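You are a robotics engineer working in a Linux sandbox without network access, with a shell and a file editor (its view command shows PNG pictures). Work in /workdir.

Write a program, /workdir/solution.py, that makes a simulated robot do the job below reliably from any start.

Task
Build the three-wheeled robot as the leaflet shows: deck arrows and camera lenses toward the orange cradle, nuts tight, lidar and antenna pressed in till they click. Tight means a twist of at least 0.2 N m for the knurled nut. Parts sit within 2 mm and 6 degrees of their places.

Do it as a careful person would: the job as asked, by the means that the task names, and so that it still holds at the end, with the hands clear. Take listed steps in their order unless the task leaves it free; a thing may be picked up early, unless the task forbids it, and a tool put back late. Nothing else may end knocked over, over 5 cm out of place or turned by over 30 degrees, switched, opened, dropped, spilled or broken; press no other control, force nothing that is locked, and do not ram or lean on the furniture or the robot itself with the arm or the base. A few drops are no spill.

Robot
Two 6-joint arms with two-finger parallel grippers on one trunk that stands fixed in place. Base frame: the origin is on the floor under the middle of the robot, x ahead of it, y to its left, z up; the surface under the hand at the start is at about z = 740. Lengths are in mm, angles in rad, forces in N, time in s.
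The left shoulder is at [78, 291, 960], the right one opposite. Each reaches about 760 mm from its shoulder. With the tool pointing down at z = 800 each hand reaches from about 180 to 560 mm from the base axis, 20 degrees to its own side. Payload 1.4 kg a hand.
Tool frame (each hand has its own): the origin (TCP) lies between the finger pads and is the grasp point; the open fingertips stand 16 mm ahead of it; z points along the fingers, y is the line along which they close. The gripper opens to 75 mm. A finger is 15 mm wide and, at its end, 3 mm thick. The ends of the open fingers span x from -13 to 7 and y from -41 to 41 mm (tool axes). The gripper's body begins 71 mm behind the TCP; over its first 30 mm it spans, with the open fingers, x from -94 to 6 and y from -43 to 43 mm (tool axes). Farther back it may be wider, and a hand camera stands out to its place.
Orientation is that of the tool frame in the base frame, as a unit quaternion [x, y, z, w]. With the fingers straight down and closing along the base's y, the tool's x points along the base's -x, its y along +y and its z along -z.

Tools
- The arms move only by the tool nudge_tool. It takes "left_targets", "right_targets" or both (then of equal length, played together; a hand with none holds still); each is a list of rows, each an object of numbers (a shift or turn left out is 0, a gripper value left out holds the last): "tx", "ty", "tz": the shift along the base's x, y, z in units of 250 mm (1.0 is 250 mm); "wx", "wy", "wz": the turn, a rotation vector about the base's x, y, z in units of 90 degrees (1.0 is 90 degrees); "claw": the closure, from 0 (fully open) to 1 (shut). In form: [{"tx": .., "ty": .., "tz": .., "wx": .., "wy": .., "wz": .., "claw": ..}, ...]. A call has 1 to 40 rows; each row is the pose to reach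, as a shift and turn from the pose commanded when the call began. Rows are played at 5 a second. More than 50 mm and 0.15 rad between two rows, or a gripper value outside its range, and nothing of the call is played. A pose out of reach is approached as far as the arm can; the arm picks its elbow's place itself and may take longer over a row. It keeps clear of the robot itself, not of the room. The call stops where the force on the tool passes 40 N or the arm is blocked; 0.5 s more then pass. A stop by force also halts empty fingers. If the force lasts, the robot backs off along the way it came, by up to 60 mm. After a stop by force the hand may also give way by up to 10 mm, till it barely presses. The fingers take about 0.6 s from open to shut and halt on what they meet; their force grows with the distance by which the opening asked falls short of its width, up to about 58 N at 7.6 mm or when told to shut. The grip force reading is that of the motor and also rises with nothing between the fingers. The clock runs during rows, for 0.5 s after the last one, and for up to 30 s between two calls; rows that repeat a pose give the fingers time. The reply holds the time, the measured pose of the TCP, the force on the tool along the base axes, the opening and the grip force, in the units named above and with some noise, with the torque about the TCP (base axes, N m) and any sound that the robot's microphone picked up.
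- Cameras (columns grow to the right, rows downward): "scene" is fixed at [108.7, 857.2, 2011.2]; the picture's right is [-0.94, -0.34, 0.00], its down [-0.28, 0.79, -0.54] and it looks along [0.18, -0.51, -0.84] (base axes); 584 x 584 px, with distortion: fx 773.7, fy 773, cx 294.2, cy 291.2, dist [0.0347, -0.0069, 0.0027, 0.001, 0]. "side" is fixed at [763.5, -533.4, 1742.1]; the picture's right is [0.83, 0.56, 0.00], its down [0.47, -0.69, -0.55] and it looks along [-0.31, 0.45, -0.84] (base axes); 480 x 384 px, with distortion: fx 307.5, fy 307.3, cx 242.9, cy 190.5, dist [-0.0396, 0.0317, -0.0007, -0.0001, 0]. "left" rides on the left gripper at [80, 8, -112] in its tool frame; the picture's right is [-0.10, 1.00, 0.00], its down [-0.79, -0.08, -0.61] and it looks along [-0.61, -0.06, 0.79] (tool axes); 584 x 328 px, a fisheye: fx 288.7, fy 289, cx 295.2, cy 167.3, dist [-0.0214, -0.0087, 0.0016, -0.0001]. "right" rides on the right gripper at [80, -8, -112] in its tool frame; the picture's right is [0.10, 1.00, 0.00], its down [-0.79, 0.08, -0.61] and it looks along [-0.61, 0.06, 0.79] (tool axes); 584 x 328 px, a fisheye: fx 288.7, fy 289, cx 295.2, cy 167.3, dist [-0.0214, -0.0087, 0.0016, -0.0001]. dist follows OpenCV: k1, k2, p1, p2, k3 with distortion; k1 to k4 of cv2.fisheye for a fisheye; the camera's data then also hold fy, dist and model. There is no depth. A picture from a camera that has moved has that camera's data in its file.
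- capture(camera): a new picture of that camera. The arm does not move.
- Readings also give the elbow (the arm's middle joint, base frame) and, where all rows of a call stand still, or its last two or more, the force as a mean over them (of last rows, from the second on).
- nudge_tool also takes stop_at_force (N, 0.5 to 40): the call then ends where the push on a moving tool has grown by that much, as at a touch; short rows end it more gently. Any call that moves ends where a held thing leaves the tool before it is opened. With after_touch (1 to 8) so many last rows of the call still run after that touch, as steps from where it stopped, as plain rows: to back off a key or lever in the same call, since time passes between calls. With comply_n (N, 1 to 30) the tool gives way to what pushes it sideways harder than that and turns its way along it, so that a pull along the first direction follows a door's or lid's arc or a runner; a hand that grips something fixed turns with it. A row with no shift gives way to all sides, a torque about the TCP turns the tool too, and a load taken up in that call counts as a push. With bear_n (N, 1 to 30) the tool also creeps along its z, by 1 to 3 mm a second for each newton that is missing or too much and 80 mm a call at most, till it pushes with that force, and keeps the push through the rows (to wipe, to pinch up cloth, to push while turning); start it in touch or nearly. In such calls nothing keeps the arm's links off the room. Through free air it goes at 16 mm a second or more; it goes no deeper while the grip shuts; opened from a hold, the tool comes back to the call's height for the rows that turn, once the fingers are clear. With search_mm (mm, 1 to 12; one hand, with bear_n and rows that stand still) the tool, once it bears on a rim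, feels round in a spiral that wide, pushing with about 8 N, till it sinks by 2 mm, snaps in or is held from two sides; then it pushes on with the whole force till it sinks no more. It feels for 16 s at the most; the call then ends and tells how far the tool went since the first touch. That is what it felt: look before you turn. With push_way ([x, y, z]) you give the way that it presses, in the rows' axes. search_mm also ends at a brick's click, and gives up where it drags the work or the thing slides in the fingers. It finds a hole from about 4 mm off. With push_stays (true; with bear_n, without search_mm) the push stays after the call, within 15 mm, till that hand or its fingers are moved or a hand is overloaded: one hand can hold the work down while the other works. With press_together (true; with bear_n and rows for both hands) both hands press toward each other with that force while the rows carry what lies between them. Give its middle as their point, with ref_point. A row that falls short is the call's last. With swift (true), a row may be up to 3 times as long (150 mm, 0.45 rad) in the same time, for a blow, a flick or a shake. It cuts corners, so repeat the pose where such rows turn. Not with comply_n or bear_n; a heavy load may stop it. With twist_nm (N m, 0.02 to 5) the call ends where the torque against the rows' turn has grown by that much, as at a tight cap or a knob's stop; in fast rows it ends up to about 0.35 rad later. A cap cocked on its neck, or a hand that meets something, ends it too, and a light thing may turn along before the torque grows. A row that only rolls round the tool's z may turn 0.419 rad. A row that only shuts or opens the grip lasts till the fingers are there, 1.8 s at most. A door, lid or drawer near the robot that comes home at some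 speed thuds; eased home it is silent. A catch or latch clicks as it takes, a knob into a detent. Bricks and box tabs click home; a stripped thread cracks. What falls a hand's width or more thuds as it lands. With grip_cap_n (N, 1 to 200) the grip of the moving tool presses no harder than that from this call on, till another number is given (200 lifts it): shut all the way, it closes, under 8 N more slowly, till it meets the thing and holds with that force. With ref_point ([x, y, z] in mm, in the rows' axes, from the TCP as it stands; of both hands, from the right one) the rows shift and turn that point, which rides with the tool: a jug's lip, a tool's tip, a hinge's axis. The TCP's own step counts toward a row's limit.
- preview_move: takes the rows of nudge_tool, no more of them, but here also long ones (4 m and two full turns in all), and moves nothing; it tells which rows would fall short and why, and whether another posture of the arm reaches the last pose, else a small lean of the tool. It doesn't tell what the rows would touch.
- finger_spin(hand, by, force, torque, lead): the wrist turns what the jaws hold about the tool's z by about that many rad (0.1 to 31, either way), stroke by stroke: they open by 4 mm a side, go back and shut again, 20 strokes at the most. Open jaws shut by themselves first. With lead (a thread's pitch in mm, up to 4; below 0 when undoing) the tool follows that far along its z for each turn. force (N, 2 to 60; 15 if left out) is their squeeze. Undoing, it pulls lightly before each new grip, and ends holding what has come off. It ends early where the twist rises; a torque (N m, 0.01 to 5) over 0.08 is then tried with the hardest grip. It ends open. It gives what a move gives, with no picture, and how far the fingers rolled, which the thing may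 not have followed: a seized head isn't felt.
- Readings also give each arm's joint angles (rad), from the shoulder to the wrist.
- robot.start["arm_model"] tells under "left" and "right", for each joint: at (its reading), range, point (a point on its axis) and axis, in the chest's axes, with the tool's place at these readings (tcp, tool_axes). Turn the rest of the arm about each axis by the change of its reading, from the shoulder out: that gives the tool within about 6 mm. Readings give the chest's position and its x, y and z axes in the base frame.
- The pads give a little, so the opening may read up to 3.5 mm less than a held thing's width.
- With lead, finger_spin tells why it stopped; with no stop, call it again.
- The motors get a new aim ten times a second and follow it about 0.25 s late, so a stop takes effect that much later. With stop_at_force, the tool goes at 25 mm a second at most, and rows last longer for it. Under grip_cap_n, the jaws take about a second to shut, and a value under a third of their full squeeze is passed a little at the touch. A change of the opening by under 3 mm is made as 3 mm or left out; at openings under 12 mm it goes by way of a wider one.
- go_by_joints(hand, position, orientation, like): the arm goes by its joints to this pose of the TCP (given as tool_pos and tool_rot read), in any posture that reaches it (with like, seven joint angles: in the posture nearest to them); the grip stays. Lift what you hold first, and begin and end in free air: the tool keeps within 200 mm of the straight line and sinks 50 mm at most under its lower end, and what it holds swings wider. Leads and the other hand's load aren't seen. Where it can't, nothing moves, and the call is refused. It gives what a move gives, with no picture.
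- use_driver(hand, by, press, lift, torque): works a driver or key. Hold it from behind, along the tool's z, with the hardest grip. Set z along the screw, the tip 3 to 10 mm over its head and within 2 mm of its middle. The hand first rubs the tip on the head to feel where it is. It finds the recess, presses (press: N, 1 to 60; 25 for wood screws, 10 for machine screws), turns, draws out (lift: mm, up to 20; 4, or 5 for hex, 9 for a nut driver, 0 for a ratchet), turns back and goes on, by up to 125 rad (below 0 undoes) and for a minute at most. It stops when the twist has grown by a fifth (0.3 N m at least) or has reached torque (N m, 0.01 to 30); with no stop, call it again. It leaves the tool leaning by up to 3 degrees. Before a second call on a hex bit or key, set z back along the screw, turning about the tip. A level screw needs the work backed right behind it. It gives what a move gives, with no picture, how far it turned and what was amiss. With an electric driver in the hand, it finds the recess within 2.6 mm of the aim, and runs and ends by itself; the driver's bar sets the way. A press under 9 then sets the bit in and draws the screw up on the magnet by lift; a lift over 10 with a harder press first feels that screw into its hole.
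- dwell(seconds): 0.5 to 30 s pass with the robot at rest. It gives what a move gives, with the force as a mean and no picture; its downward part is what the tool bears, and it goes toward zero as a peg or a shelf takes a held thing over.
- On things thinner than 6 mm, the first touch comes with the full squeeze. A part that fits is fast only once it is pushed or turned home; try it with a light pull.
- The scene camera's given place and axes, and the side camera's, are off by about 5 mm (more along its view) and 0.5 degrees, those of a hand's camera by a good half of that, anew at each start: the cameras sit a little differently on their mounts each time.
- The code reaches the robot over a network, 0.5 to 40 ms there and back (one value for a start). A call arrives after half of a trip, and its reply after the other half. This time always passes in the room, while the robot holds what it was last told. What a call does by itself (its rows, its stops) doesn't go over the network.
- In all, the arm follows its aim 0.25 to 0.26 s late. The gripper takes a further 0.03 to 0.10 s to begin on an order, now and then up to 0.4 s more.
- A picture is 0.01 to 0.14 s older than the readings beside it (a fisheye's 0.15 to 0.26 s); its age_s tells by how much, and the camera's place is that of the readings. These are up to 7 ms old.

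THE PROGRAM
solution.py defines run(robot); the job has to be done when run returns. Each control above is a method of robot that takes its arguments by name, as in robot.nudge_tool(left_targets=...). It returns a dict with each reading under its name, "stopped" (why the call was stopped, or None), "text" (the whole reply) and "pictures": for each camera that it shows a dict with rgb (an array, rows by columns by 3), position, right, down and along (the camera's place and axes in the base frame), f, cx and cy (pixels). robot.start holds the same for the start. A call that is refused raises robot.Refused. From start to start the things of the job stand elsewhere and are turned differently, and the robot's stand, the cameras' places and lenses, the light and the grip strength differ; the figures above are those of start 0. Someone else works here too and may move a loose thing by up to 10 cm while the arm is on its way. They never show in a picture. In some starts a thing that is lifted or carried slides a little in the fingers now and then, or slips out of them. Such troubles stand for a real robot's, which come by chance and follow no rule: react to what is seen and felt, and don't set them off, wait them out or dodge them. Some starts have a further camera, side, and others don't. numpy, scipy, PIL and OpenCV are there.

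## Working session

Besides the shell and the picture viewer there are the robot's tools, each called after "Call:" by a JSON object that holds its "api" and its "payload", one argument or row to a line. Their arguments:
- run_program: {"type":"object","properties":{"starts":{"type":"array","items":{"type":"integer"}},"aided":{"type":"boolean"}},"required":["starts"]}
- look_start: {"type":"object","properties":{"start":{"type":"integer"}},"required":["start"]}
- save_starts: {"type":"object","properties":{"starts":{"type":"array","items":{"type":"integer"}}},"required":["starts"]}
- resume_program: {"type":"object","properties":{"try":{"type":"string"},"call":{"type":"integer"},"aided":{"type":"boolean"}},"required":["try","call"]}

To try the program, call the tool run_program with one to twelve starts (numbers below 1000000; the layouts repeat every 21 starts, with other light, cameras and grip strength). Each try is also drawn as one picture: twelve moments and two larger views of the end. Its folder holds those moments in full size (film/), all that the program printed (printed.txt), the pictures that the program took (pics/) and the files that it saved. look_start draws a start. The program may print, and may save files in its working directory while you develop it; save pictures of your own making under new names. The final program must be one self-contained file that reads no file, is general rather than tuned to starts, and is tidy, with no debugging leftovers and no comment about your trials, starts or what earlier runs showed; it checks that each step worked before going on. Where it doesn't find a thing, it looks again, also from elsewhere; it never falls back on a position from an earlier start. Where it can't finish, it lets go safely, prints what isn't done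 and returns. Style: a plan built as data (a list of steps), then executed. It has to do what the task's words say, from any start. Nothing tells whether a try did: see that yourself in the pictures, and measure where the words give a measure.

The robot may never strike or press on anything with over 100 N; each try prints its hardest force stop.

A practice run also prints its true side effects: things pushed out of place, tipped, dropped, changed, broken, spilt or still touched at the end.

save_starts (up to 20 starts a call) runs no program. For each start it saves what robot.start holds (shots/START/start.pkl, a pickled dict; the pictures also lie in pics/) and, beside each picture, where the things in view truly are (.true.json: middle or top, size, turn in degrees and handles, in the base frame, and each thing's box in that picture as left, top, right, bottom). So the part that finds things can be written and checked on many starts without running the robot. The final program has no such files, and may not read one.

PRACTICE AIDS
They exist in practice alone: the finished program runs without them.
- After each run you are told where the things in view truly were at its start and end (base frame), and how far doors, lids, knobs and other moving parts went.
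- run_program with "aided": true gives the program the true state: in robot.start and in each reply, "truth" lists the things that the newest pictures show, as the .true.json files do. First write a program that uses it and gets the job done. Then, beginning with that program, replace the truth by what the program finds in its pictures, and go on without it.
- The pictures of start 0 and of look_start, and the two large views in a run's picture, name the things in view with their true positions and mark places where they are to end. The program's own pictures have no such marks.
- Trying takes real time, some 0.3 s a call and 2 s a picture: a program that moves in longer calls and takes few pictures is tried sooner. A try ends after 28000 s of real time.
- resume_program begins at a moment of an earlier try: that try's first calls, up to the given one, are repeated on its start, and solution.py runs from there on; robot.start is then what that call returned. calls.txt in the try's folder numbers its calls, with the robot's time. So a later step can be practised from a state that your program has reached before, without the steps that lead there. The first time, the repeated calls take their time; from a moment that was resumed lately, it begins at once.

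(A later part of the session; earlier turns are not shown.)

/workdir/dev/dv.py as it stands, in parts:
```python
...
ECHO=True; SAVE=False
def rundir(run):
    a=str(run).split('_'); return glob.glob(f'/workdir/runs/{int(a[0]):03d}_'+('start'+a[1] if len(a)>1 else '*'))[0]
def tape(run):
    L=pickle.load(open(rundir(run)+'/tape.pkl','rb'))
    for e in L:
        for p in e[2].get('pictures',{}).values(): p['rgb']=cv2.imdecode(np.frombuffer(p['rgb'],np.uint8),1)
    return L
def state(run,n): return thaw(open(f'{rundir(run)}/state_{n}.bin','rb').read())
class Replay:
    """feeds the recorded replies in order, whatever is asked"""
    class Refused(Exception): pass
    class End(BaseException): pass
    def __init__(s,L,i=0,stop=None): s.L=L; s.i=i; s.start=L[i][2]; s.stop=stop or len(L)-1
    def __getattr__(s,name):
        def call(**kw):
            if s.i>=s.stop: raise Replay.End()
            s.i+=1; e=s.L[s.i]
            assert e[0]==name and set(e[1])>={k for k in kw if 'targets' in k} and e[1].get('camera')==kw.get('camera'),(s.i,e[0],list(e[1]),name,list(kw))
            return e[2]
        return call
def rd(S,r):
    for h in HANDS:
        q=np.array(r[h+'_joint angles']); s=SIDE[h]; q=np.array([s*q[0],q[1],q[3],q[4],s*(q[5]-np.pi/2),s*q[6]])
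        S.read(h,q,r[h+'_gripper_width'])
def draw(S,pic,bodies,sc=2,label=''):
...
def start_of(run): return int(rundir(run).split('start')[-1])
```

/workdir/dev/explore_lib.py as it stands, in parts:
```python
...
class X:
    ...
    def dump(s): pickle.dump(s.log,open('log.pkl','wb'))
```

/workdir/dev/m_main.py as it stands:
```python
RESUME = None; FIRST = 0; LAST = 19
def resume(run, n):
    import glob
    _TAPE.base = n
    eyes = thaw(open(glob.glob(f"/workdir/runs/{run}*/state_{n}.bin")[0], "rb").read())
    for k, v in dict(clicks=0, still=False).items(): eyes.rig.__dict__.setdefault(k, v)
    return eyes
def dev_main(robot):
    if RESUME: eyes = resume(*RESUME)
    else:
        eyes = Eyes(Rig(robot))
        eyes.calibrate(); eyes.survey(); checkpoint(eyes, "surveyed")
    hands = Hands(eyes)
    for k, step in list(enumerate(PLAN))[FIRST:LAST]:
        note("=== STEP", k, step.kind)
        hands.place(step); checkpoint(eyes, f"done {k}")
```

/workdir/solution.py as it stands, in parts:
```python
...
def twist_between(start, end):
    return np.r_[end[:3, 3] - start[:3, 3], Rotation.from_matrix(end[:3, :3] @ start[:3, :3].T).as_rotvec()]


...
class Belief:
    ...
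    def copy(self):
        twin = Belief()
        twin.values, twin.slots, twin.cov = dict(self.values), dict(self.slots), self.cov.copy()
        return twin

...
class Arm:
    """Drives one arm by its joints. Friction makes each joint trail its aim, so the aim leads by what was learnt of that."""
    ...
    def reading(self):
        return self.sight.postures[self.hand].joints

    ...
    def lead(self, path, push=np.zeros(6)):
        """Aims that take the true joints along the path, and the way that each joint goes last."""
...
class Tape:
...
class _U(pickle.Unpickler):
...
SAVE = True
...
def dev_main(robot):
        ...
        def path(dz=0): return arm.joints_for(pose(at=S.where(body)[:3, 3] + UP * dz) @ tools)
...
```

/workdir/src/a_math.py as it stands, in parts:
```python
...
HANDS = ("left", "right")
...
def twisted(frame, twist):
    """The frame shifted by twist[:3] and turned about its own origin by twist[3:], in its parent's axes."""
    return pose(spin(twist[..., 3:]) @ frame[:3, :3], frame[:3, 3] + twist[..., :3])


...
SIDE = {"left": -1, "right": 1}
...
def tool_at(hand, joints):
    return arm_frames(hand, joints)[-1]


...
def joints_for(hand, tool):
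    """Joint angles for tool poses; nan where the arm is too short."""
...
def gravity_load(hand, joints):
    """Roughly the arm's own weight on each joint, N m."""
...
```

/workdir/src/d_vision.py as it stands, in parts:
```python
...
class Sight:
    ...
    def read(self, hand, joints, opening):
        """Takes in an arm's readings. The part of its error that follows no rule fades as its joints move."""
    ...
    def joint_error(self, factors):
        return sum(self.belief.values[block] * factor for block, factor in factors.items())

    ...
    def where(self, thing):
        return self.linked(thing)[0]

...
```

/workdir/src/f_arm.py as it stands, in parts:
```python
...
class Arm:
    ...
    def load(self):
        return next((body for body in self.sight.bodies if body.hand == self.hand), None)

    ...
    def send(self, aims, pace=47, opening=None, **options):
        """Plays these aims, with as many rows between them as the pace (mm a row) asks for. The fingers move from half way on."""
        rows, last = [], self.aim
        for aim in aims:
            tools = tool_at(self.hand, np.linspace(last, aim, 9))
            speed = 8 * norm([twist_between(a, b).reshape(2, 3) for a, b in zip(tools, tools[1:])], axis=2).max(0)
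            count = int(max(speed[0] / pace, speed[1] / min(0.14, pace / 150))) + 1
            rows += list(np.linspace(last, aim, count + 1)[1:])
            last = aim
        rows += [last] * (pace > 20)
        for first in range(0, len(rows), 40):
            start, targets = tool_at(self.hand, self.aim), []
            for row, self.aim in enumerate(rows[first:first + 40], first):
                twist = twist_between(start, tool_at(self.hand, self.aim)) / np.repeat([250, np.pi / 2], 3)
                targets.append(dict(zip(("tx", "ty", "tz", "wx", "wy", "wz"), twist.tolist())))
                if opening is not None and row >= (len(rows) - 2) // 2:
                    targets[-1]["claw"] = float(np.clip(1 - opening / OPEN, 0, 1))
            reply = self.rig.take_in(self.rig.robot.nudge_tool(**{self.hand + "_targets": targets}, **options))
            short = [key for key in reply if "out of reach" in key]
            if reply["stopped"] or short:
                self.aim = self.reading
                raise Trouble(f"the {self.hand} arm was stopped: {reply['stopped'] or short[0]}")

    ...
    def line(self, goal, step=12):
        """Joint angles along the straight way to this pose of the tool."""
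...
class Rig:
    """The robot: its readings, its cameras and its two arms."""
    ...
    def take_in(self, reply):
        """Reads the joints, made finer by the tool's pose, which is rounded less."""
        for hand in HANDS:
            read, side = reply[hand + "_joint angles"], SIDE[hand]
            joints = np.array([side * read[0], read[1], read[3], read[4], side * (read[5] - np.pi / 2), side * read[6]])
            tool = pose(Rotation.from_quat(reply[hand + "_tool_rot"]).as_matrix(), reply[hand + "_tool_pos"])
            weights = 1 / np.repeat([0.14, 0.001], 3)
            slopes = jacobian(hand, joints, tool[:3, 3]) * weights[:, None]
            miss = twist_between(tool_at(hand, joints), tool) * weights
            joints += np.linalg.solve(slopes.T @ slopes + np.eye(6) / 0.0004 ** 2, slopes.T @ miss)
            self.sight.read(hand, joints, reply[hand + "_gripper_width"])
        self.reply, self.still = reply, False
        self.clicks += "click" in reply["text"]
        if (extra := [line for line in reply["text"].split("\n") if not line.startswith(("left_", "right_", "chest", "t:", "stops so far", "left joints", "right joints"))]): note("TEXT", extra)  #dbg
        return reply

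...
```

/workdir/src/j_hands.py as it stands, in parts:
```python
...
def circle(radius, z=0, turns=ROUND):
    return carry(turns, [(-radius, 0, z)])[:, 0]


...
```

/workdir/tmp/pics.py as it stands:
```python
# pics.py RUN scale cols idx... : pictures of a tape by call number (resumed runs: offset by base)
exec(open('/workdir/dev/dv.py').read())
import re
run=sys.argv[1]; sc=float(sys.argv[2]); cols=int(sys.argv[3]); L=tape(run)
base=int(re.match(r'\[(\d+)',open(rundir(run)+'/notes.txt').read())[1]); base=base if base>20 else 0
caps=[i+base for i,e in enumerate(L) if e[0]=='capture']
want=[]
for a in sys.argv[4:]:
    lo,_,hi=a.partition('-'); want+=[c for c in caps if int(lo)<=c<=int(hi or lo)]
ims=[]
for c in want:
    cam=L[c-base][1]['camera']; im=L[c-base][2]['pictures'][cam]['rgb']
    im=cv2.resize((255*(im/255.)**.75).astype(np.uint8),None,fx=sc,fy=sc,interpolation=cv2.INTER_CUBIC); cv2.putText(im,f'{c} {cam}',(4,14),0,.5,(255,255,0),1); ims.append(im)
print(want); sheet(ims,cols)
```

View /workdir/tmp/a.png

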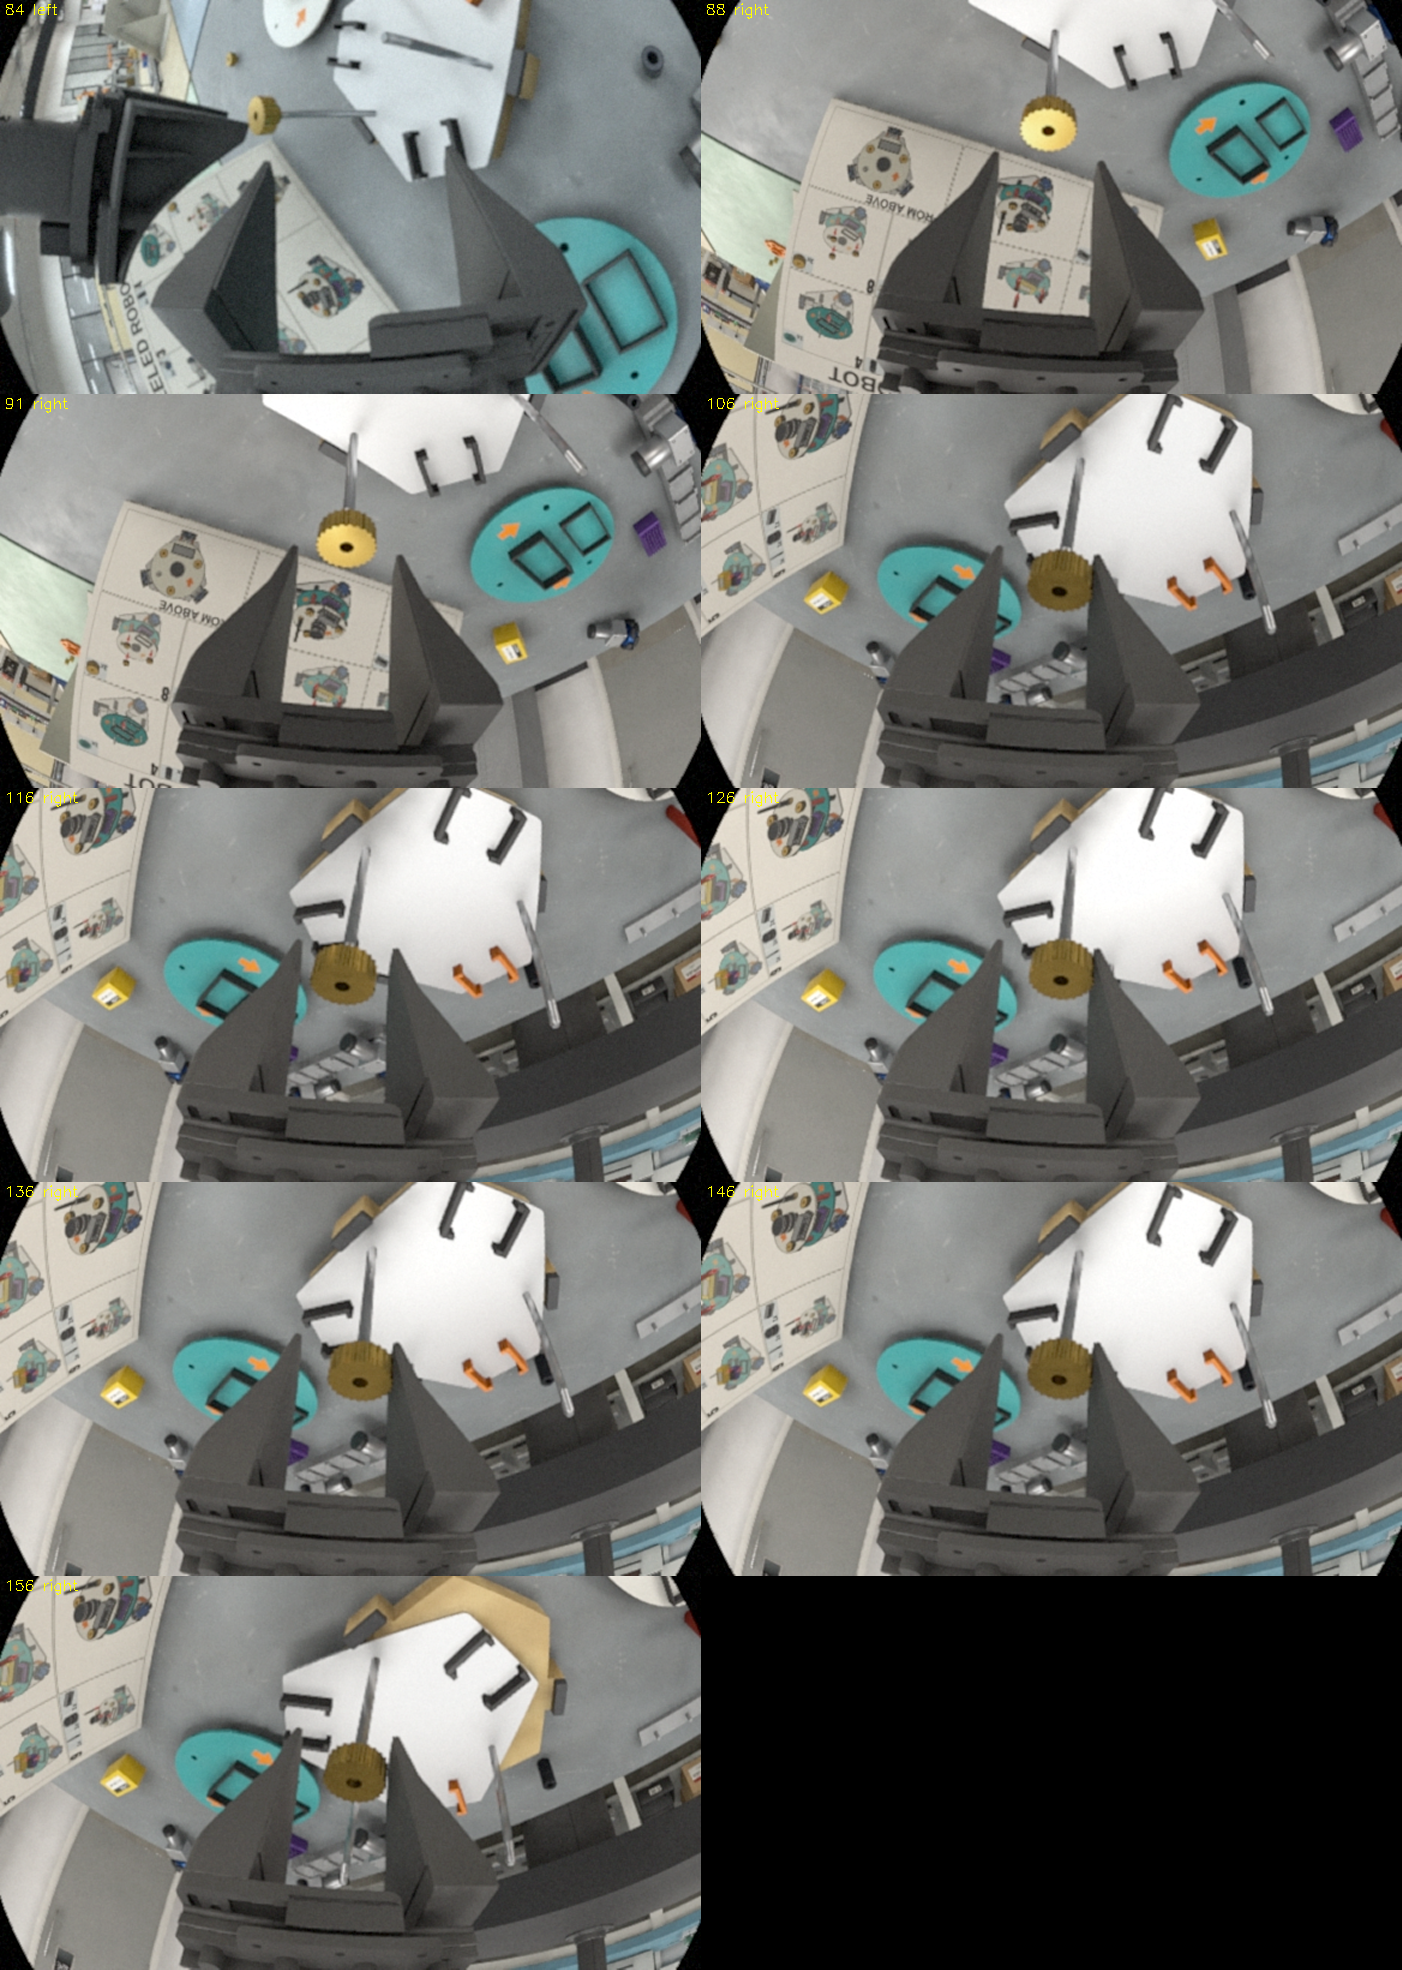

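```bash
cd /workdir; cat > tmp/t.py <<'E'
exec(open('/workdir/dev/dv.py').read())
e=state(22,84); S=e.sight
for h in HANDS: print(h,np.degrees(S.belief.values[h,'zero']),np.degrees(S.joint_error(S.postures[h].factors)))
L=tape(22)
for i,(n,kw,r,dt) in enumerate(L):
    if n=='capture' or i==0:
        t=[t for t in r.get('truth',[]) if 'nut' in t['name'] and t['centre'][2]>800]
        if t: print(i+41,t[0]['centre'],t[0]['yaw'],t[0].get('tilt'))
print(L[0][2]['arm_model']['right'] if 'arm_model' in L[0][2] else L[0][2].keys())
E
OMP_NUM_THREADS=1 python tmp/t.py | cut -c1-900
```

```text
left [-0.03  0.28 -0.01 -0.62 -0.59  2.88] [ 0.11  0.78 -0.   -0.15 -0.98  3.  ]
right [0.04 0.29 0.46 2.53 0.86 1.61] [-0.11  1.11  0.75  3.18  0.91  1.63]
56 [486.0, -15.0, 894.0] -52.0 1
60 [487.0, -29.0, 873.0] -51.0 7
61 [487.0, -29.0, 873.0] -51.0 7
83 [492.0, -21.0, 873.0] -51.0 0
84 [492.0, -21.0, 873.0] -51.0 0
88 [492.0, -21.0, 873.0] -51.0 0
91 [492.0, -21.0, 873.0] -51.0 0
106 [496.0, -19.0, 872.0] -73.0 2
116 [494.0, -19.0, 873.0] -74.0 3
126 [492.0, -21.0, 870.0] -72.0 0
136 [492.0, -19.0, 869.0] -71.0 0
146 [496.0, -19.0, 868.0] -74.0 3
156 [495.0, -11.0, 867.0] -72.0 4
{'at': [-0.52779, 0.10926, 0.0, 1.72526, 1.32139, 1.57586, -0.51208], 'range': [[-2.58309, 3.01942], [-1.53589, 2.05949], [0.0, 0.0], [0.03491, 3.05433], [-1.53589, 1.53589], [0.03491, 3.10669], [-2.05949, 2.05949]], 'point': [[60.0, -300.0, -40.9], [77.3, -310.1, 0.0], [77.3, -310.1, 0.0], [102.1, -324.5, 262.4], [320.0, -451.5, 256.5], [353.2, -470.9, 181.9], [318.6, -450.9, 147.2]], 'axis': [[0.0, 0.0, 1.0], [0.5036, 0.8639, 0.0], [0.0, 0.0, 0.0], [0.5036, 0.8639, 0.0], [0.5036, 0.8639, 0.0], [-0.8638, 0.5036, 0.0142], [-0.0148, 0.0028, -0.9999]], 'slides': [False, False, False, False, False, False, False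], 'tcp': [272.6, -449.9, 16.9], 'tool_axes': [[-0.9998, 0.0156, 0.0149], [0.0157, 0.9999, 0.0026], [-0.0148, 0.0028, -0.9999]]}
```

```bash
cd /workdir; W=200 ./n 022 | head -32; grep " fit " runs/022*/notes.txt | sed 's/  */ /g' | awk -F'[][ ]' '$2>=53 && $2<=64' | cut -c1-200;  OMP_NUM_THREADS=1 python tmp/pics.py 022 1.2 2 54-62
```

```text
/workdir/runs/022_start14
[41 4s] plan nut direct 2.72 best 2.72 pick 2.44 seat 1.50
[41 4s] move right 26.20 True [488.03 -21.24 864.02] [ -10.57 37.22 107.99 36.89 -11.89 -100.18] [33.47 53.46 48.61 63.79 0.55 3.5 ]
[48 11s] pick miss [ 0.25 -0.84 0.71 -0.02 -0.03 0.21] above 18.31 opening 42.20
[50 13s] gripped 25.70 26.20 49.70
[63 31s] approach [-2.74 -1.55 7.2 1.98 -3.47 -0. ] lean [ 1.91 -3.31 -0. ]
[64 32s] rub 0 [-3.59 3.29 -0.29 1.51 -2.69 -0. ] swing 7 lag [ 0.58 1.56 -0.56 0.15 0.04 0.02]
[65 33s] rub 1 [-3.68 1.53 -0.81 1.43 -2.75 -0. ] swing 7.00 lag [-0.6 2.21 -1.22 0.35 -0.05 0.12]
[66 35s] rub 2 [-3.48 3.46 -0.38 1.22 -2.6 -0. ] swing 8.50 lag [ 0.65 1.56 -0.38 -0.53 -0.16 0.02]
[67 37s] rub 3 [-2.58 -1.17 -0.82 1.29 -2.53 -0. ] swing 9.93 lag [-0.61 1.75 -0.14 -0.76 0.35 0.13]
[68 38s] rub 4 [-2.2 2.38 -0.52 1.25 -2.54 -0. ] swing 10.28 lag [ 1. 1.81 0.16 -1.05 -0.07 0.12]
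[69 40s] rub 5 [-2.09 -1.22 -0.63 1.3 -2.53 -0. ] swing 11.06 lag [-0.73 2.06 -0.12 -0.95 0.35 0.11]
[70 43s] rub 6 [-1.59 2.62 -0.51 0.97 -2.7 -0. ] swing 11.82 lag [ 1.03 1.69 0.39 -1.35 -0.46 0.01]
[71 45s] rub 7 [-1.86 -1.28 -1.05 1.28 -2.49 -0. ] swing 12.48 lag [-0.88 2.24 -0.26 -1.07 0.35 0.11]
[72 47s] rub 8 [-1.44 2.73 -0.63 1. -2.73 -0. ] swing 13.12 lag [ 1.16 1.86 -0.06 -1.24 -0.45 0.11]
[73 49s] rub 9 [-1.33 -2.1 -0.83 1.24 -2.46 -0. ] swing 13.71 lag [-0.94 1.82 0.1 -1.46 0.33 0.13]
[74 52s] rub 10 [-0.72 2.21 -0.55 0.73 -2.87 -0. ] swing 13.98 lag [ 1.21 1.84 0.34 -1.64 -0.77 0.01]
[75 54s] rub 11 [-1.35 -2.6 -1.27 1.35 -2.3 -0. ] swing 14.46 lag [-0.9 2.12 -0.16 -1.54 0.51 0.13]
[76 56s] rub 12 [ 1.43 4.19 -1.26 0.59 -3.45 0. ] swing 14.73 lag [ 0.9 1.81 0.04 -1.14 -1.24 0.11]
[77 59s] rub 13 [ 2.47 -2.22 -7.61 1.15 -2.8 -0. ] swing 14.22 lag [-1.09 1.44 -0.52 -0.42 0.05 0.23]
[78 61s] down [ 5.3 1. -6.16 0.61 -1.81 -0. ] 6.84 to 6.00
[84 66s] on stud [-0.16 -0.12 -6.75 0.01 -0. -0. ]
[84 67s] checkpoint on stud
[92 75s] pick miss [-0.99 -0.73 -1.7 0.06 -0.1 0.22] above 28.71 opening 42.20
[97 81s] grip F (-7.50 -2.70 0.40) M (0.27 -0.48 0.03) w 26.50 g 19.10 lag [-0.37 2.03 -1.91 4.56 0.63 -1.09]
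[98 88s] turned 0 187.50 F (-9.60 -8.00 -0.30) M (0.30 -0.38 0.08) w 25.80 g 15.50 lag [ 0.2 2.45 -2.94 3.23 0.38 2.53] off [-1.4 -3.85 0.52] [-1.46 -0. -0.96]
[100 92s] back F (-10.60 -5.50 -2.50) M (0.32 -0.44 -0.11) w 39.30 g 1.40 lag [-0.46 2.32 -2.54 4.58 0.68 -2.09] off [-1.09 11.19 4.33]
[101 93s] grip F (-9.30 -4.30 0.60) M (0.36 -0.56 0.00) w 26.50 g 23.80 lag [-0.34 1.95 -1.88 4.48 0.32 -1.86]
[102 101s] turned 1 187.50 F (-8.80 -7.60 1.10) M (0.37 -0.47 0.10) w 25.80 g 15.30 lag [ 0.22 2.02 -2.22 3.21 0.77 3.45] off [-2.57 -4.89 0.2 ] [-1.46 -0. -0.96]
[104 105s] back F (-2.00 -0.60 -0.10) M (0.31 -0.41 -0.06) w 39.30 g 1.20 lag [-0.37 1.26 -0.53 4.57 0.74 -1.77] off [-2.26 16.57 3.93]
[106 107s] height 6.44
[107 109s] grip F (-10.00 -5.80 -0.30) M (0.32 -0.56 0.00) w 26.90 g 23.30 lag [-0.25 1.18 -0.52 4.56 0.44 -1.49]
[53 16s] fit right nut 0.60 37 (3.34 2145.71) moved [-0.65 0.22 0.26 -0.3 0.67 0.07] sd [0.79 2.48 1.99 3.74 1.56 1.56]
[56 21s] fit right chassis 0.82 320 (3.14 9845.66) moved [ 2.7 -1. 0.38 0.04 -0.21 -0.33] sd [1.96 1.63 0.94 0.24 0.29 0.19]
[56 21s] fit right nut 0.68 38 (3.76 2161.57) moved [ 1.03 -0.25 -0.2 -0.03 -1.7 -0.06] sd [1.89 1.21 1.72 1.98 2.94 1.62]
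[60 27s] fit right chassis 0.80 320 (2.75 14269.48) moved [-0.18 2.12 0.91 0.26 -0.05 0.1 ] sd [1.78 1.37 0.99 0.21 0.28 0.18]
[61 28s] fit left chassis 0.74 320 (3.52 16749.04) moved [-0.72 0.36 -0.1 0.04 0.04 0.03] sd [2.1 1.05 1.25 0.2 0.36 0.19]
[61 28s] fit right nut 0.69 36 (3.82 2203.95) moved [ 0.99 0.2 0.53 1.69 -2.65 0.29] sd [0.94 0.65 0.8 1.15 1.43 1.64]
[61 28s] fit left nut 0.75 24 (1.05 240.37) moved [ 0.09 -0.04 -0.09 0.14 -0.06 0.11] sd [0.68 0.56 0.72 0.91 0.99 1.64]
[56, 60, 61]
```

```bash
cd /workdir; cat > tmp/j.py <<'E'
# j.py RUN base hand from to : commanded joints (reconstructed) and readings
exec(open('/workdir/dev/dv.py').read())
run,base,hand,a,b=sys.argv[1],int(sys.argv[2]),sys.argv[3],int(sys.argv[4]),int(sys.argv[5])
L=tape(run); s=SIDE[hand]
def q(r): v=np.array(r[hand+'_joint angles']); return np.array([s*v[0],v[1],v[3],v[4],s*(v[5]-np.pi/2),s*v[6]])
aim=state(13,41).rig.arms[hand].aim if base==41 else q(L[0][2]); last=q(L[0][2])
for i,(n,kw,r,dt) in enumerate(L):
    if n in('capture','start') or 'refused' in r: continue
    rows=kw.get(hand+'_targets'); seq=[]
    if rows:
        T=tool_at(hand,aim)
        for t in rows: seq.append(joints_for(hand,twisted(T,np.array([t[k] for k in('tx','ty','tz','wx','wy','wz')])*np.repeat([250,np.pi/2],3))))
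    if a<=i+base<=b and (rows or abs(q(r)-last).max()>.0015):
        print(i+base,n,len(seq),'moved',np.degrees(q(r)-last),'lag',np.degrees((seq[-1] if seq else aim)-q(r)),'q',np.degrees(q(r)).round(0),r[hand+'_tool_pos'])
        if '-v' in sys.argv:
            for x in seq: print('        ',np.degrees(x-last))
    if seq: aim=seq[-1]
    last=q(r)
E
OMP_NUM_THREADS=1 python tmp/j.py 22 41 right 54 63 -v | cut -c1-190 | tail -42
```

```text
54 nudge_tool 17 moved [ 45.61  21.2  -61.99  22.17  14.5  103.88] lag [-0.13  1.11 -0.63  0.66  1.12  0.96] q [34. 53. 42. 67.  0.  2.] [483.6, -9.7, 913.5]
         [ 0.26 -1.   -0.82  0.93 -0.19  0.71]
         [ 0.43 -3.46 -3.25  5.95 -0.19  0.83]
         [ 0.61 -5.92 -5.68 10.98 -0.18  0.95]
         [  5.1   -3.73 -11.38  12.16   1.4   11.33]
         [  9.58  -1.54 -17.07  13.33   2.98  21.72]
         [ 14.07   0.65 -22.77  14.5    4.56  32.11]
         [ 18.56   2.84 -28.46  15.68   6.14  42.5 ]
         [ 23.04   5.02 -34.15  16.85   7.72  52.89]
         [ 27.53   7.21 -39.85  18.03   9.3   63.28]
         [ 32.01   9.4  -45.54  19.2   10.87  73.67]
         [ 36.5   11.59 -51.24  20.38  12.45  84.06]
         [ 40.99  13.78 -56.93  21.55  14.03  94.44]
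         [ 45.47  15.97 -62.63  22.73  15.61 104.83]
         [ 45.47  19.14 -62.62  22.78  15.61 104.83]
         [ 45.47  22.31 -62.62  22.83  15.61 104.83]
         [ 45.47  22.31 -62.62  22.83  15.61 104.83]
         [ 45.47  22.31 -62.62  22.83  15.61 104.83]
57 nudge_tool 0 moved [0.   0.11 0.11 0.   0.   0.  ] lag [-0.13  1.   -0.74  0.66  1.12  0.96] q [34. 53. 42. 67.  0.  2.] [483.5, -10.2, 913.0]
58 nudge_tool 4 moved [-1.6  -5.1  13.58 -9.68 -1.2  -1.03] lag [-0.24 -2.63  1.67 -1.8  -0.7  -0.77] q [33. 48. 56. 57. -1.  1.] [483.8, -24.2, 894.1]
         [-0.55 -0.62  0.42 -0.54 -0.58 -0.52]
         [-1.38 -4.7   8.66 -6.44 -1.53 -1.44]
         [ -1.84  -7.72  15.25 -11.48  -1.9   -1.8 ]
         [ -1.84  -7.72  15.25 -11.48  -1.9   -1.8 ]
59 dwell 0 moved [ 0.    0.    0.11 -0.17 -0.11  0.  ] lag [-0.24 -2.63  1.56 -1.63 -0.58 -0.77] q [33. 48. 56. 57. -1.  1.] [484.3, -23.8, 894.2]
62 nudge_tool 7 moved [ 0.57  3.27 -8.77  6.47  0.92  0.8 ] lag [ 0.46  2.05 -2.54  1.64  0.83  0.99] q [33. 51. 47. 63. -0.  2.] [485.9, -17.7, 905.5]
         [-0.14 -1.75  1.01 -1.06 -0.1  -0.3 ]
         [-0.05 -0.88  0.45 -0.49  0.37  0.18]
         [ 0.05 -0.01 -0.1   0.08  0.85  0.66]
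         [ 0.71  2.75 -5.49  4.11  1.63  1.5 ]
         [ 0.87  4.03 -8.4   6.11  1.69  1.64]
         [  1.03   5.31 -11.31   8.11   1.75   1.79]
         [  1.03   5.31 -11.31   8.11   1.75   1.79]
63 nudge_tool 2 moved [ 0.11  0.92 -1.83  1.38 -0.11  0.63] lag [ 0.55  1.13 -0.71  0.34  0.95  0.99] q [33. 52. 45. 65. -0.  2.] [484.7, -16.7, 906.2]
         [ 0.66  2.05 -2.54  1.71  0.84  1.62]
         [ 0.66  2.05 -2.54  1.71  0.84  1.62]
```

```bash
cd /workdir; cat > tmp/rp.py <<'E'
# rp.py RUN from to : replays a run with its own code, printing how well each follow ended
import sys,glob,os
run,a,b=sys.argv[1],int(sys.argv[2]),int(sys.argv[3])
exec(open('/workdir/dev/dv.py').read())
L=tape(run); d=rundir(run); os.chdir('/workdir/tmp')
exec(compile(open(d+'/solution.py').read(),'sol','exec')); SAVE=False; ECHO=False
_TAPE=Tape(Replay(L)); _TAPE.slim=lambda r:r
f0=Arm.follow
def follow(s,path,*A,**K):
    aims,ways=s.lead(path); bias,drag=s.bias.copy(),s.drag.copy(); j0=s.joints
    f0(s,path,*A,**K); n=len(_TAPE.log)-1+_TAPE.base
    if a<=n<=b: print(n,s.hand[0],'T' if K.get('touching') or A[1:2]==(True,) else ' ','want',np.degrees(path[-1]-j0).round(1),'err',np.degrees(s.joints-path[-1]).round(1),'xyz',twist_between(s.tool_at(path[-1]),s.tool)[:3].round(1),'lag',np.degrees(s.aim-s.reading).round(1),'bias',np.degrees(bias[1:4]).round(1),'drag',np.degrees(drag[1:4]).round(1),'q2',np.degrees(s.reading[2]).round())
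    if n>b: raise Replay.End()
Arm.follow=follow
try: dev_main(_TAPE)
except Replay.End: pass
E
sed -i 's/^class Replay:/class Replay:/' dev/dv.py; OMP_NUM_THREADS=1 python tmp/rp.py 22 41 96 2>&1 | sed 's/  */ /g' | cut -c1-220
```

```text
Traceback (most recent call last):
 File "/workdir/tmp/rp.py", line 5, in <module>
 L=tape(run); d=rundir(run); os.chdir('/workdir/tmp')
 File "<string>", line 9, in tape
 File "<string>", line 7, in rundir
ValueError: invalid literal for int() with base 10: '<function run at 0x7f0834a2ff60>'
```

```bash
cd /workdir; sed -i 's/^run,a,b=/RUN,a,b=/; s/L=tape(run); d=rundir(run)/L=tape(RUN); d=rundir(RUN)/' tmp/rp.py; OMP_NUM_THREADS=1 python tmp/rp.py 22 41 96 2>&1 | sed 's/  */ /g' | cut -c1-220
```

```text
42 r want [ 14.9 41.1 5.4 -24. -12.3 -100.8] err [-0.2 0.2 0.1 -0. -0. -0. ] xyz [-1.4 -0.7 -1.8] lag [ 0.3 0.8 0.7 -0.7 -1.1 -0.9] bias [0.1 0. 0.1] drag [1. 0.8 0.8] q2 105.0
45 r want [-0.1 3.4 1. -4.1 -0.6 0.2] err [-0.1 -0.3 0.2 -0. -0.2 -0.1] xyz [-0.1 -0.3 1.4] lag [-0.4 1.2 0.5 -0.6 -0.9 0.9] bias [-0.1 -0.1 0.1] drag [0.9 0.7 0.8] q2 106.0
48 r T want [-0.2 2.9 0.6 -3.2 -0.2 0.3] err [-0. -0.3 0.3 -0. 0. -0.2] xyz [-0.9 0.1 0.7] lag [-0.4 1.4 0.3 -0.5 -1. 1.1] bias [ 0.1 -0.1 0.2] drag [1. 0.7 0.8] q2 107.0
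51 r T want [ 0. -5.8 -2.8 8.5 -0. 0. ] err [-0. 1.1 0.1 0.4 0.1 -0. ] xyz [-5.3 0.8 -7. ] lag [-0.2 -1.9 -1. 0.7 -0.2 0.1] bias [ 0.1 -0.1 0.2] drag [1. 0.7 0.8] q2 104.0
54 r want [ 44.9 21.3 -61.8 22.1 14.4 103.9] err [ 0.5 -0. -0.2 0.4 -0.2 -0.2] xyz [-3.3 3.2 0.9] lag [-0.2 1.1 -0.6 0.7 1.1 1. ] bias [ 0.1 -0.1 0.2] drag [1. 0.7 0.8] q2 42.0
57 l want [-35.3 39.8 8.5 -53.4 48.3 -58. ] err [-0.4 0.4 -0.2 0.3 -0.6 -0.4] xyz [-0.4 -1.7 -2.9] lag [ 0.3 0.7 1. -1.2 1.6 -0.4] bias [ 0.2 0. -0. ] drag [0.9 0.8 0.9] q2 109.0
58 r want [ -0.9 -6.8 14.6 -10.7 -0.7 -0.7] err [-0.5 1.8 -1. 1. -0.1 0. ] xyz [ 0.4 -4.1 -9.9] lag [-0.2 -2.6 1.7 -1.8 -0.7 -0.8] bias [ 0.1 -0. 0. ] drag [1. 0.7 0.8] q2 56.0
62 r want [ 0.6 4.8 -10.9 7.6 0.2 0.6] err [-0.3 -1.6 2.2 -1.2 0.2 -0. ] xyz [ 0.4 -3.4 3.3] lag [ 0.4 2. -2.5 1.7 0.9 1. ] bias [-0.8 0.5 -0.5] drag [1.2 0.8 0.9] q2 47.0
63 r want [0.3 0. 0. 0. 0. 0.7] err [-0.2 0.9 -1.8 1.4 -0.1 -0. ] xyz [ 1. -1.2 0.7] lag [ 0.5 1.1 -0.7 0.3 0.9 1. ] bias [ 0. -0.4 0.1] drag [1.5 1.2 1.1] q2 46.0
78 r T want [ 0. 5.8 -10.4 7.5 -0.6 0.1] err [ 0.3 -1.6 2. -2.2 0.5 -0.1] xyz [3.2 3.5 4.8] lag [ 0.2 3.1 -3.5 3.6 -1.3 1.2] bias [ 0. -0.4 0.1] drag [1.5 1.2 1.1] q2 34.0
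81 r T want [ 0. -3.4 0. 0. 0. 0. ] err [-0.1 0.9 -0.6 0.5 -0. 0. ] xyz [-0.4 -1. -5.4] lag [ 0.2 -2.4 1.4 -1.4 -0.1 0. ] bias [ 0. -0.4 0.1] drag [1.5 1.2 1.1] q2 32.0
85 l want [ 35.2 -39.1 -8.8 53.5 -47.6 58.4] err [ 0.1 -0.5 0.5 -0.3 0.5 0.2] xyz [-0.4 -1.3 -0.1] lag [ 0.4 -0.4 -1.2 1. -1. 0.6] bias [-0. 0.1 -0.2] drag [0.9 0.8 0.9] q2 101.0
86 r want [-0.2 -2.7 2.9 -0.5 -0.4 -0.6] err [ 0. 0.5 0.1 -0.3 0.1 0.2] xyz [ 0.5 0.7 -4.3] lag [-0.3 -1.9 0.6 -0.6 -0.9 -1. ] bias [ 0. -0.4 0.1] drag [1.5 1.2 1.1] q2 35.0
89 r want [-0.1 -2.3 7.1 -5.1 0. -0.1] err [ 0.1 0.6 -0.5 0.5 -0.1 -0.1] xyz [-1. 0.3 -2.8] lag [-0.3 -2.4 1.2 -1.3 -0.8 -0.9] bias [-0.2 -0.4 0.3] drag [1.5 1.1 1.1] q2 42.0
92 r T want [-0.1 -1.6 9. -7.9 0. 0.2] err [ 0.1 -0. 0.4 -0.3 -0.1 -0.1] xyz [-0.8 0.4 -1.9] lag [-0.4 -2.2 0.5 -0.7 -0.8 1.1] bias [-0.5 -0.2 0. ] drag [1.6 1.2 1.1] q2 51.0
93 r T want [ 0. 0. -0.4 0.3 0.3 0. ] err [-0. -0.3 -0.6 0.4 0.1 0.2] xyz [1.3 0.5 5.3] lag [-0.4 -1.9 -0.8 0.9 0.8 0.9] bias [-0.5 -0.2 0. ] drag [1.6 1.2 1.1] q2 50.0
94 r T want [ 0. 0. 1.2 -0.8 0. 0.3] err [-0.1 -0. 1.1 -0.8 -0. -0.3] xyz [-0.7 -1.2 -4.7] lag [-0.3 -1.9 -0.1 -0.2 0.8 1.2] bias [-0.5 -0.2 0. ] drag [1.6 1.2 1.1] q2 53.0
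95 r T want [ 0. 0. -1. 0.8 -0.2 0. ] err [-0. -0.3 -0. -0.2 -0.3 0.2] xyz [0.6 1.4 2.7] lag [-0.3 -1.6 -1.4 1.4 -0.6 1. ] bias [-0.5 -0.2 0. ] drag [1.6 1.2 1.1] q2 51.0
96 r T want [ -0.2 13.4 -25.4 29.3 -15.7 -98.3] err [ 0.1 -0.9 0.5 -3.3 0.5 0.2] xyz [11.7 7.1 6.3] lag [-0.4 2. -1.9 4.6 0.8 -1.1] bias [-0.5 -0.2 0. ] drag [1.6 1.2 1.1] q2 27.0
```

```bash
cd /workdir; ls runs | tr '\n' ' '; cat > tmp/fr.py <<'E'
exec(open('/workdir/dev/dv.py').read())
def rows_of(run,aim0=None):
    L=tape(run); out=[]
    for hand in HANDS:
        s=SIDE[hand]
        def q(r): v=np.array(r[hand+'_joint angles']); return np.array([s*v[0],v[1],v[3],v[4],s*(v[5]-np.pi/2),s*v[6]])
        aim=aim0[hand] if aim0 else Rig(type('R',(),dict(start=L[0][2]))).arms[hand].aim; last=q(L[0][2])
        for i,(n,kw,r,dt) in enumerate(L):
            if n in('capture','start') or 'refused' in r: continue
            rows=kw.get(hand+'_targets')
            if rows:
                T=tool_at(hand,aim); seq=np.array([aim]+[joints_for(hand,twisted(T,np.array([t[k] for k in('tx','ty','tz','wx','wy','wz')])*np.repeat([250,np.pi/2],3))) for t in rows])
                if r['stopped']: break
                d=np.diff(seq,axis=0); way=np.zeros(6); run_=np.zeros(6); spd=np.zeros(6)
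                for x in d:
                    m=abs(x)>2e-4; w=np.where(m,np.sign(x),way); run_=np.where(w!=way,0,run_)+abs(x); way=w; spd=np.where(m,abs(x),spd)
                aim=seq[-1]; nxt=L[i+1] if i+1<len(L) else None
                dw=nxt and nxt[0]=='dwell'
                out.append(dict(run=run,hand=hand,i=i,way=way,run_=run_,spd=spd,lag=aim-q(r),lag2=aim-q(nxt[2]) if dw else None,q=q(r),G=gravity_load(hand,q(r)),z=r[hand+'_tool_pos'][2],n=len(rows),w=r[hand+'_gripper_width'],moved=q(r)-last))
            last=q(r)
    return out
D=[]
for d in sorted(glob.glob('/workdir/runs/01[1-3]*')):
    if os.path.exists(d+'/tape.pkl'): D+=rows_of(d.split('/')[-1].replace('start',''))
a0={h:a.aim for h,a in state(13,41).rig.arms.items()}
for r in (18,20,22):
    x=rows_of(r,a0)
    for e in x: e['run']='013_14'; e['sub']=r
    D+=x
pickle.dump(D,open('/workdir/tmp/fr.pkl','wb')); print(len(D),{e['run'] for e in D})
E
OMP_NUM_THREADS=1 python tmp/fr.py; head -3 runs/018*/notes.txt | cut -c1-150
```

```text
003_start21 004_start0 005_start12 006_start9 007_start38 008_start38 009_start17 010_start10 010_start2 010_start7 011_start10 011_start2 012_start0 012_start10 012_start12 012_start13 012_start3 012_start5 012_start7 012_start9 013_start14 014_start14 015_start14 016_start14 017_start14 018_start14 019_start14 020_start14 021_start14 022_start14 711 {'012_13', '012_3', '012_0', '011_10', '012_9', '012_5', '013_14', '012_10', '012_7', '011_2', '012_12'}
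[138 3s] === STEP 3 short
[138 6s] plan short direct 1.27 best 1.27 pick 0.35 seat 0.93
[138 6s] move right 14 True [487.99 -21.17 785.02] [ 45.94  24.93 161.28 -56.65 -10.03  -7.45] [ 23.6   41.52 105.38  -5.2  -38.45 -37.14]
```

```bash
cd /workdir; cat > tmp/fr2.py <<'E'
import pickle,numpy as np,collections,cv2
np.set_printoptions(precision=2,suppress=True,linewidth=200)
D=[e for e in pickle.load(open('/workdir/tmp/fr.pkl','rb')) if e.get('sub')!=18]
print('G range',np.percentile([e['G'] for e in D],[5,50,95],axis=0))
for j in range(6):
    res0=[];res1=[];P=[]
    for key in sorted({(e['run'],e['hand']) for e in D}):
        E=[e for e in D if (e['run'],e['hand'])==key and e['run_'][j]>np.radians(5) and (e['w']>60 or e['z']>900) and not (e.get('sub') and e['q'][3]>1.42)]
        if len(E)<7: continue
        y=np.degrees([e['lag'][j] for e in E]); w=np.array([e['way'][j] for e in E]); G=np.array([e['G'][j] for e in E]); g=abs(G)
        A0=np.c_[np.ones(len(y)),w]; A1=np.c_[G,w,w*g]
        p0=np.linalg.lstsq(A0,y,rcond=None)[0]; p1=np.linalg.solve(A1.T@A1+1e-3*np.eye(3),A1.T@y)
        res0+=list((y-A0@p0)*np.sqrt(len(y)/(len(y)-2))); res1+=list((y-A1@p1)*np.sqrt(len(y)/(len(y)-3))); P.append(np.r_[p0,p1])
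    print(j,len(res0),'sd const',np.std(res0).round(2),'sd load',np.std(res1).round(2),'mean',np.mean(P,0),'sd',np.std(P,0))
im=np.full((900,1350,3),255,np.uint8)
for j in range(6):
    ox,oy=j%3*450,j//3*450; Gs=np.array([e['G'][j] for e in D]); lo,hi=Gs.min()-1e-3,Gs.max()+1e-3
    for v in range(-3,4): cv2.line(im,(ox,oy+225-v*70),(ox+440,oy+225-v*70),(200,200,200))
    cv2.putText(im,f'j{j} G {lo:.1f}..{hi:.1f}',(ox+5,oy+30),0,.6,(0,0,0))
    for e in D:
        if e['run_'][j]>np.radians(5) and (e['w']>60 or e['z']>900):
            c=(0,0,255) if e['run']=='013_14' and e['hand']=='right' else (255,0,0) if e['run']=='013_14' else (120,120,120)
            cv2.circle(im,(int(ox+10+420*(e['G'][j]-lo)/(hi-lo)),int(oy+225-70*np.degrees(e['lag'][j]))),3 if c[0]!=120 else 1,c,-1)
cv2.imwrite('/workdir/tmp/a.png',im)
E
python tmp/fr2.py
```

```text
G range [[ 0.    3.39  3.77 -0.26 -0.15 -0.01]
 [ 0.   10.36  4.43 -0.06 -0.02 -0.  ]
 [ 0.   11.57  5.14  0.56  0.14  0.01]]
0 153 sd const 0.23 sd load 0.27 mean [0.01 0.23 0.   0.24 0.  ] sd [0.07 0.09 0.   0.08 0.  ]
1 159 sd const 0.5 sd load 0.31 mean [-0.01  1.02 -0.03  0.15  0.13] sd [0.08 0.15 0.01 0.29 0.04]
2 151 sd const 0.49 sd load 0.48 mean [-0.07  0.89 -0.02 -0.02  0.2 ] sd [0.14 0.15 0.03 3.47 0.73]
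3 159 sd const 0.35 sd load 0.32 mean [-0.07  0.8  -0.06  0.63  0.62] sd [0.09 0.13 0.35 0.22 0.82]
4 119 sd const 0.19 sd load 0.14 mean [ 0.02  0.83 -0.79  0.71  1.04] sd [0.07 0.1  0.98 0.11 0.89]
5 162 sd const 0.2 sd load 0.21 mean [-0.01  0.81 -1.67  0.8   0.46] sd [0.07 0.1  2.47 0.1  3.37]
```

View /workdir/tmp/a.png

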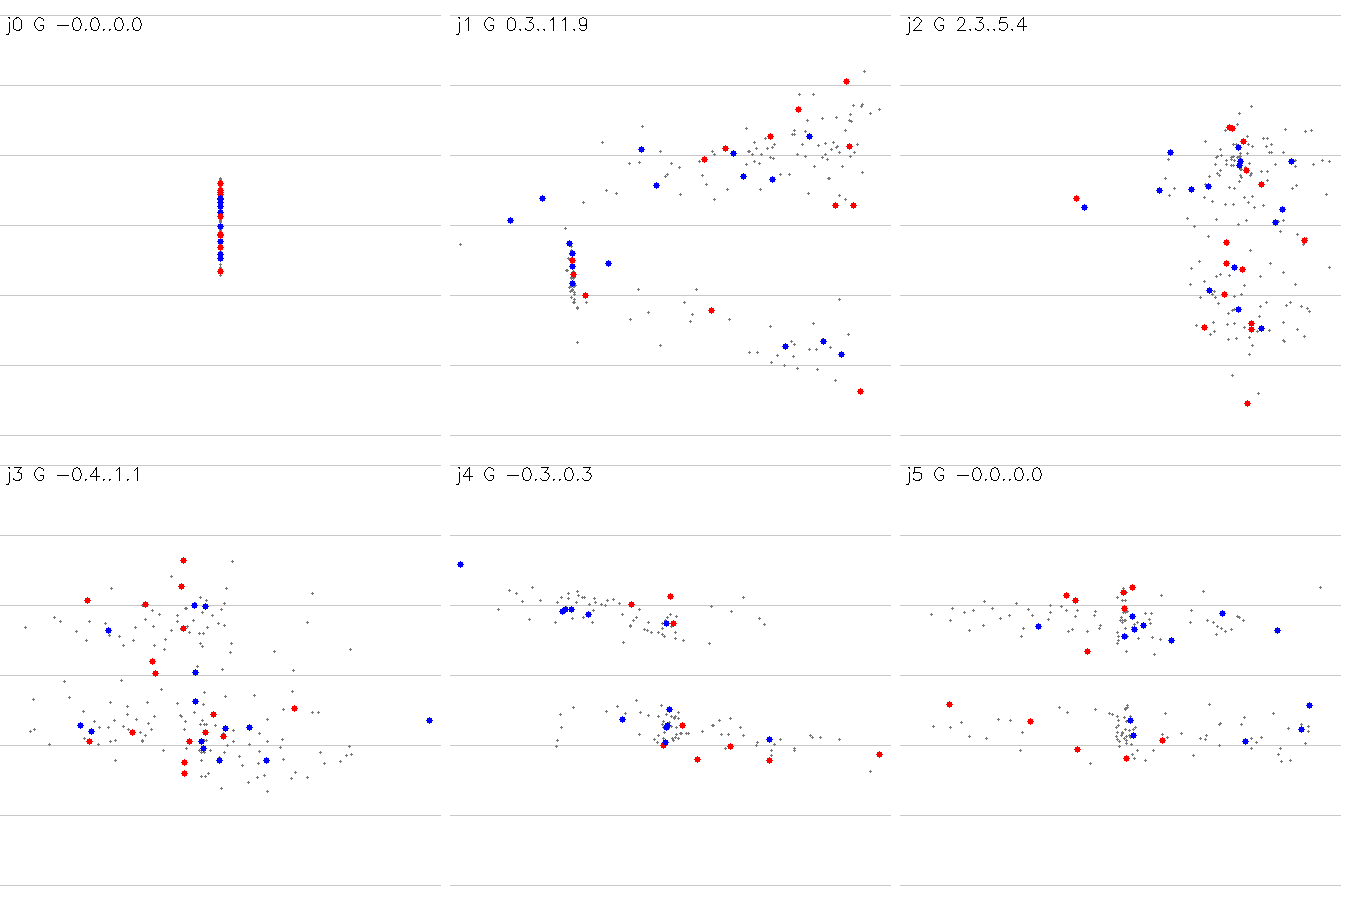

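```bash
cd /workdir; cat > tmp/rp2.py <<'E'
import sys,glob,os
RUN=sys.argv[1]
exec(open('/workdir/dev/dv.py').read())
L=tape(RUN); d=rundir(RUN); os.chdir('/workdir/tmp')
exec(compile(open(d+'/solution.py').read(),'sol','exec')); SAVE=False; ECHO=False
_TAPE=Tape(Replay(L)); _TAPE.slim=lambda r:r
f0=Arm.follow; OUT=[]
def follow(s,path,pace=47,touching=False,**K):
    aims,ways=s.lead(path); j0=s.joints; r0=s.reading
    f0(s,path,pace,touching,**K); fr=sys._getframe(1)
    OUT.append(dict(run=RUN,start=start_of(RUN),n=len(_TAPE.log)-1+_TAPE.base,hand=s.hand,pace=pace,touching=touching,by=fr.f_code.co_name,by2=fr.f_back.f_code.co_name,ways=ways,last=path[-1]-(path[-2] if len(path)>1 else j0),want=path[-1]-j0,moved=s.reading-r0,lag=s.aim-s.reading,q=s.reading,G=gravity_load(s.hand,s.reading),load=s.load and s.load.kind,err=twist_between(s.tool_at(path[-1]),s.tool)))
Arm.follow=follow
try: dev_main(_TAPE)
except BaseException as e: print(RUN,'ended',repr(e)[:80])
pickle.dump(OUT,open(f'/workdir/tmp/follow_{RUN}.pkl','wb')); print(RUN,len(OUT))
E
export OMP_NUM_THREADS=1; (for r in 15 16 20 21 22; do python tmp/rp2.py $r; done) & python tmp/rp2.py 18; wait
```

```text
15 ended ValueError('min() iterable argument is empty')
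15 48
16 ended Trouble('the right arm was stopped: right hand out of reach, approached as far a
16 29
20 13
21 ended Trouble('the right arm does not reach that far')
21 11
18 133
22 ended Trouble('the right arm was stopped: stopped in row 30 (right hand): the held thi
22 43
```

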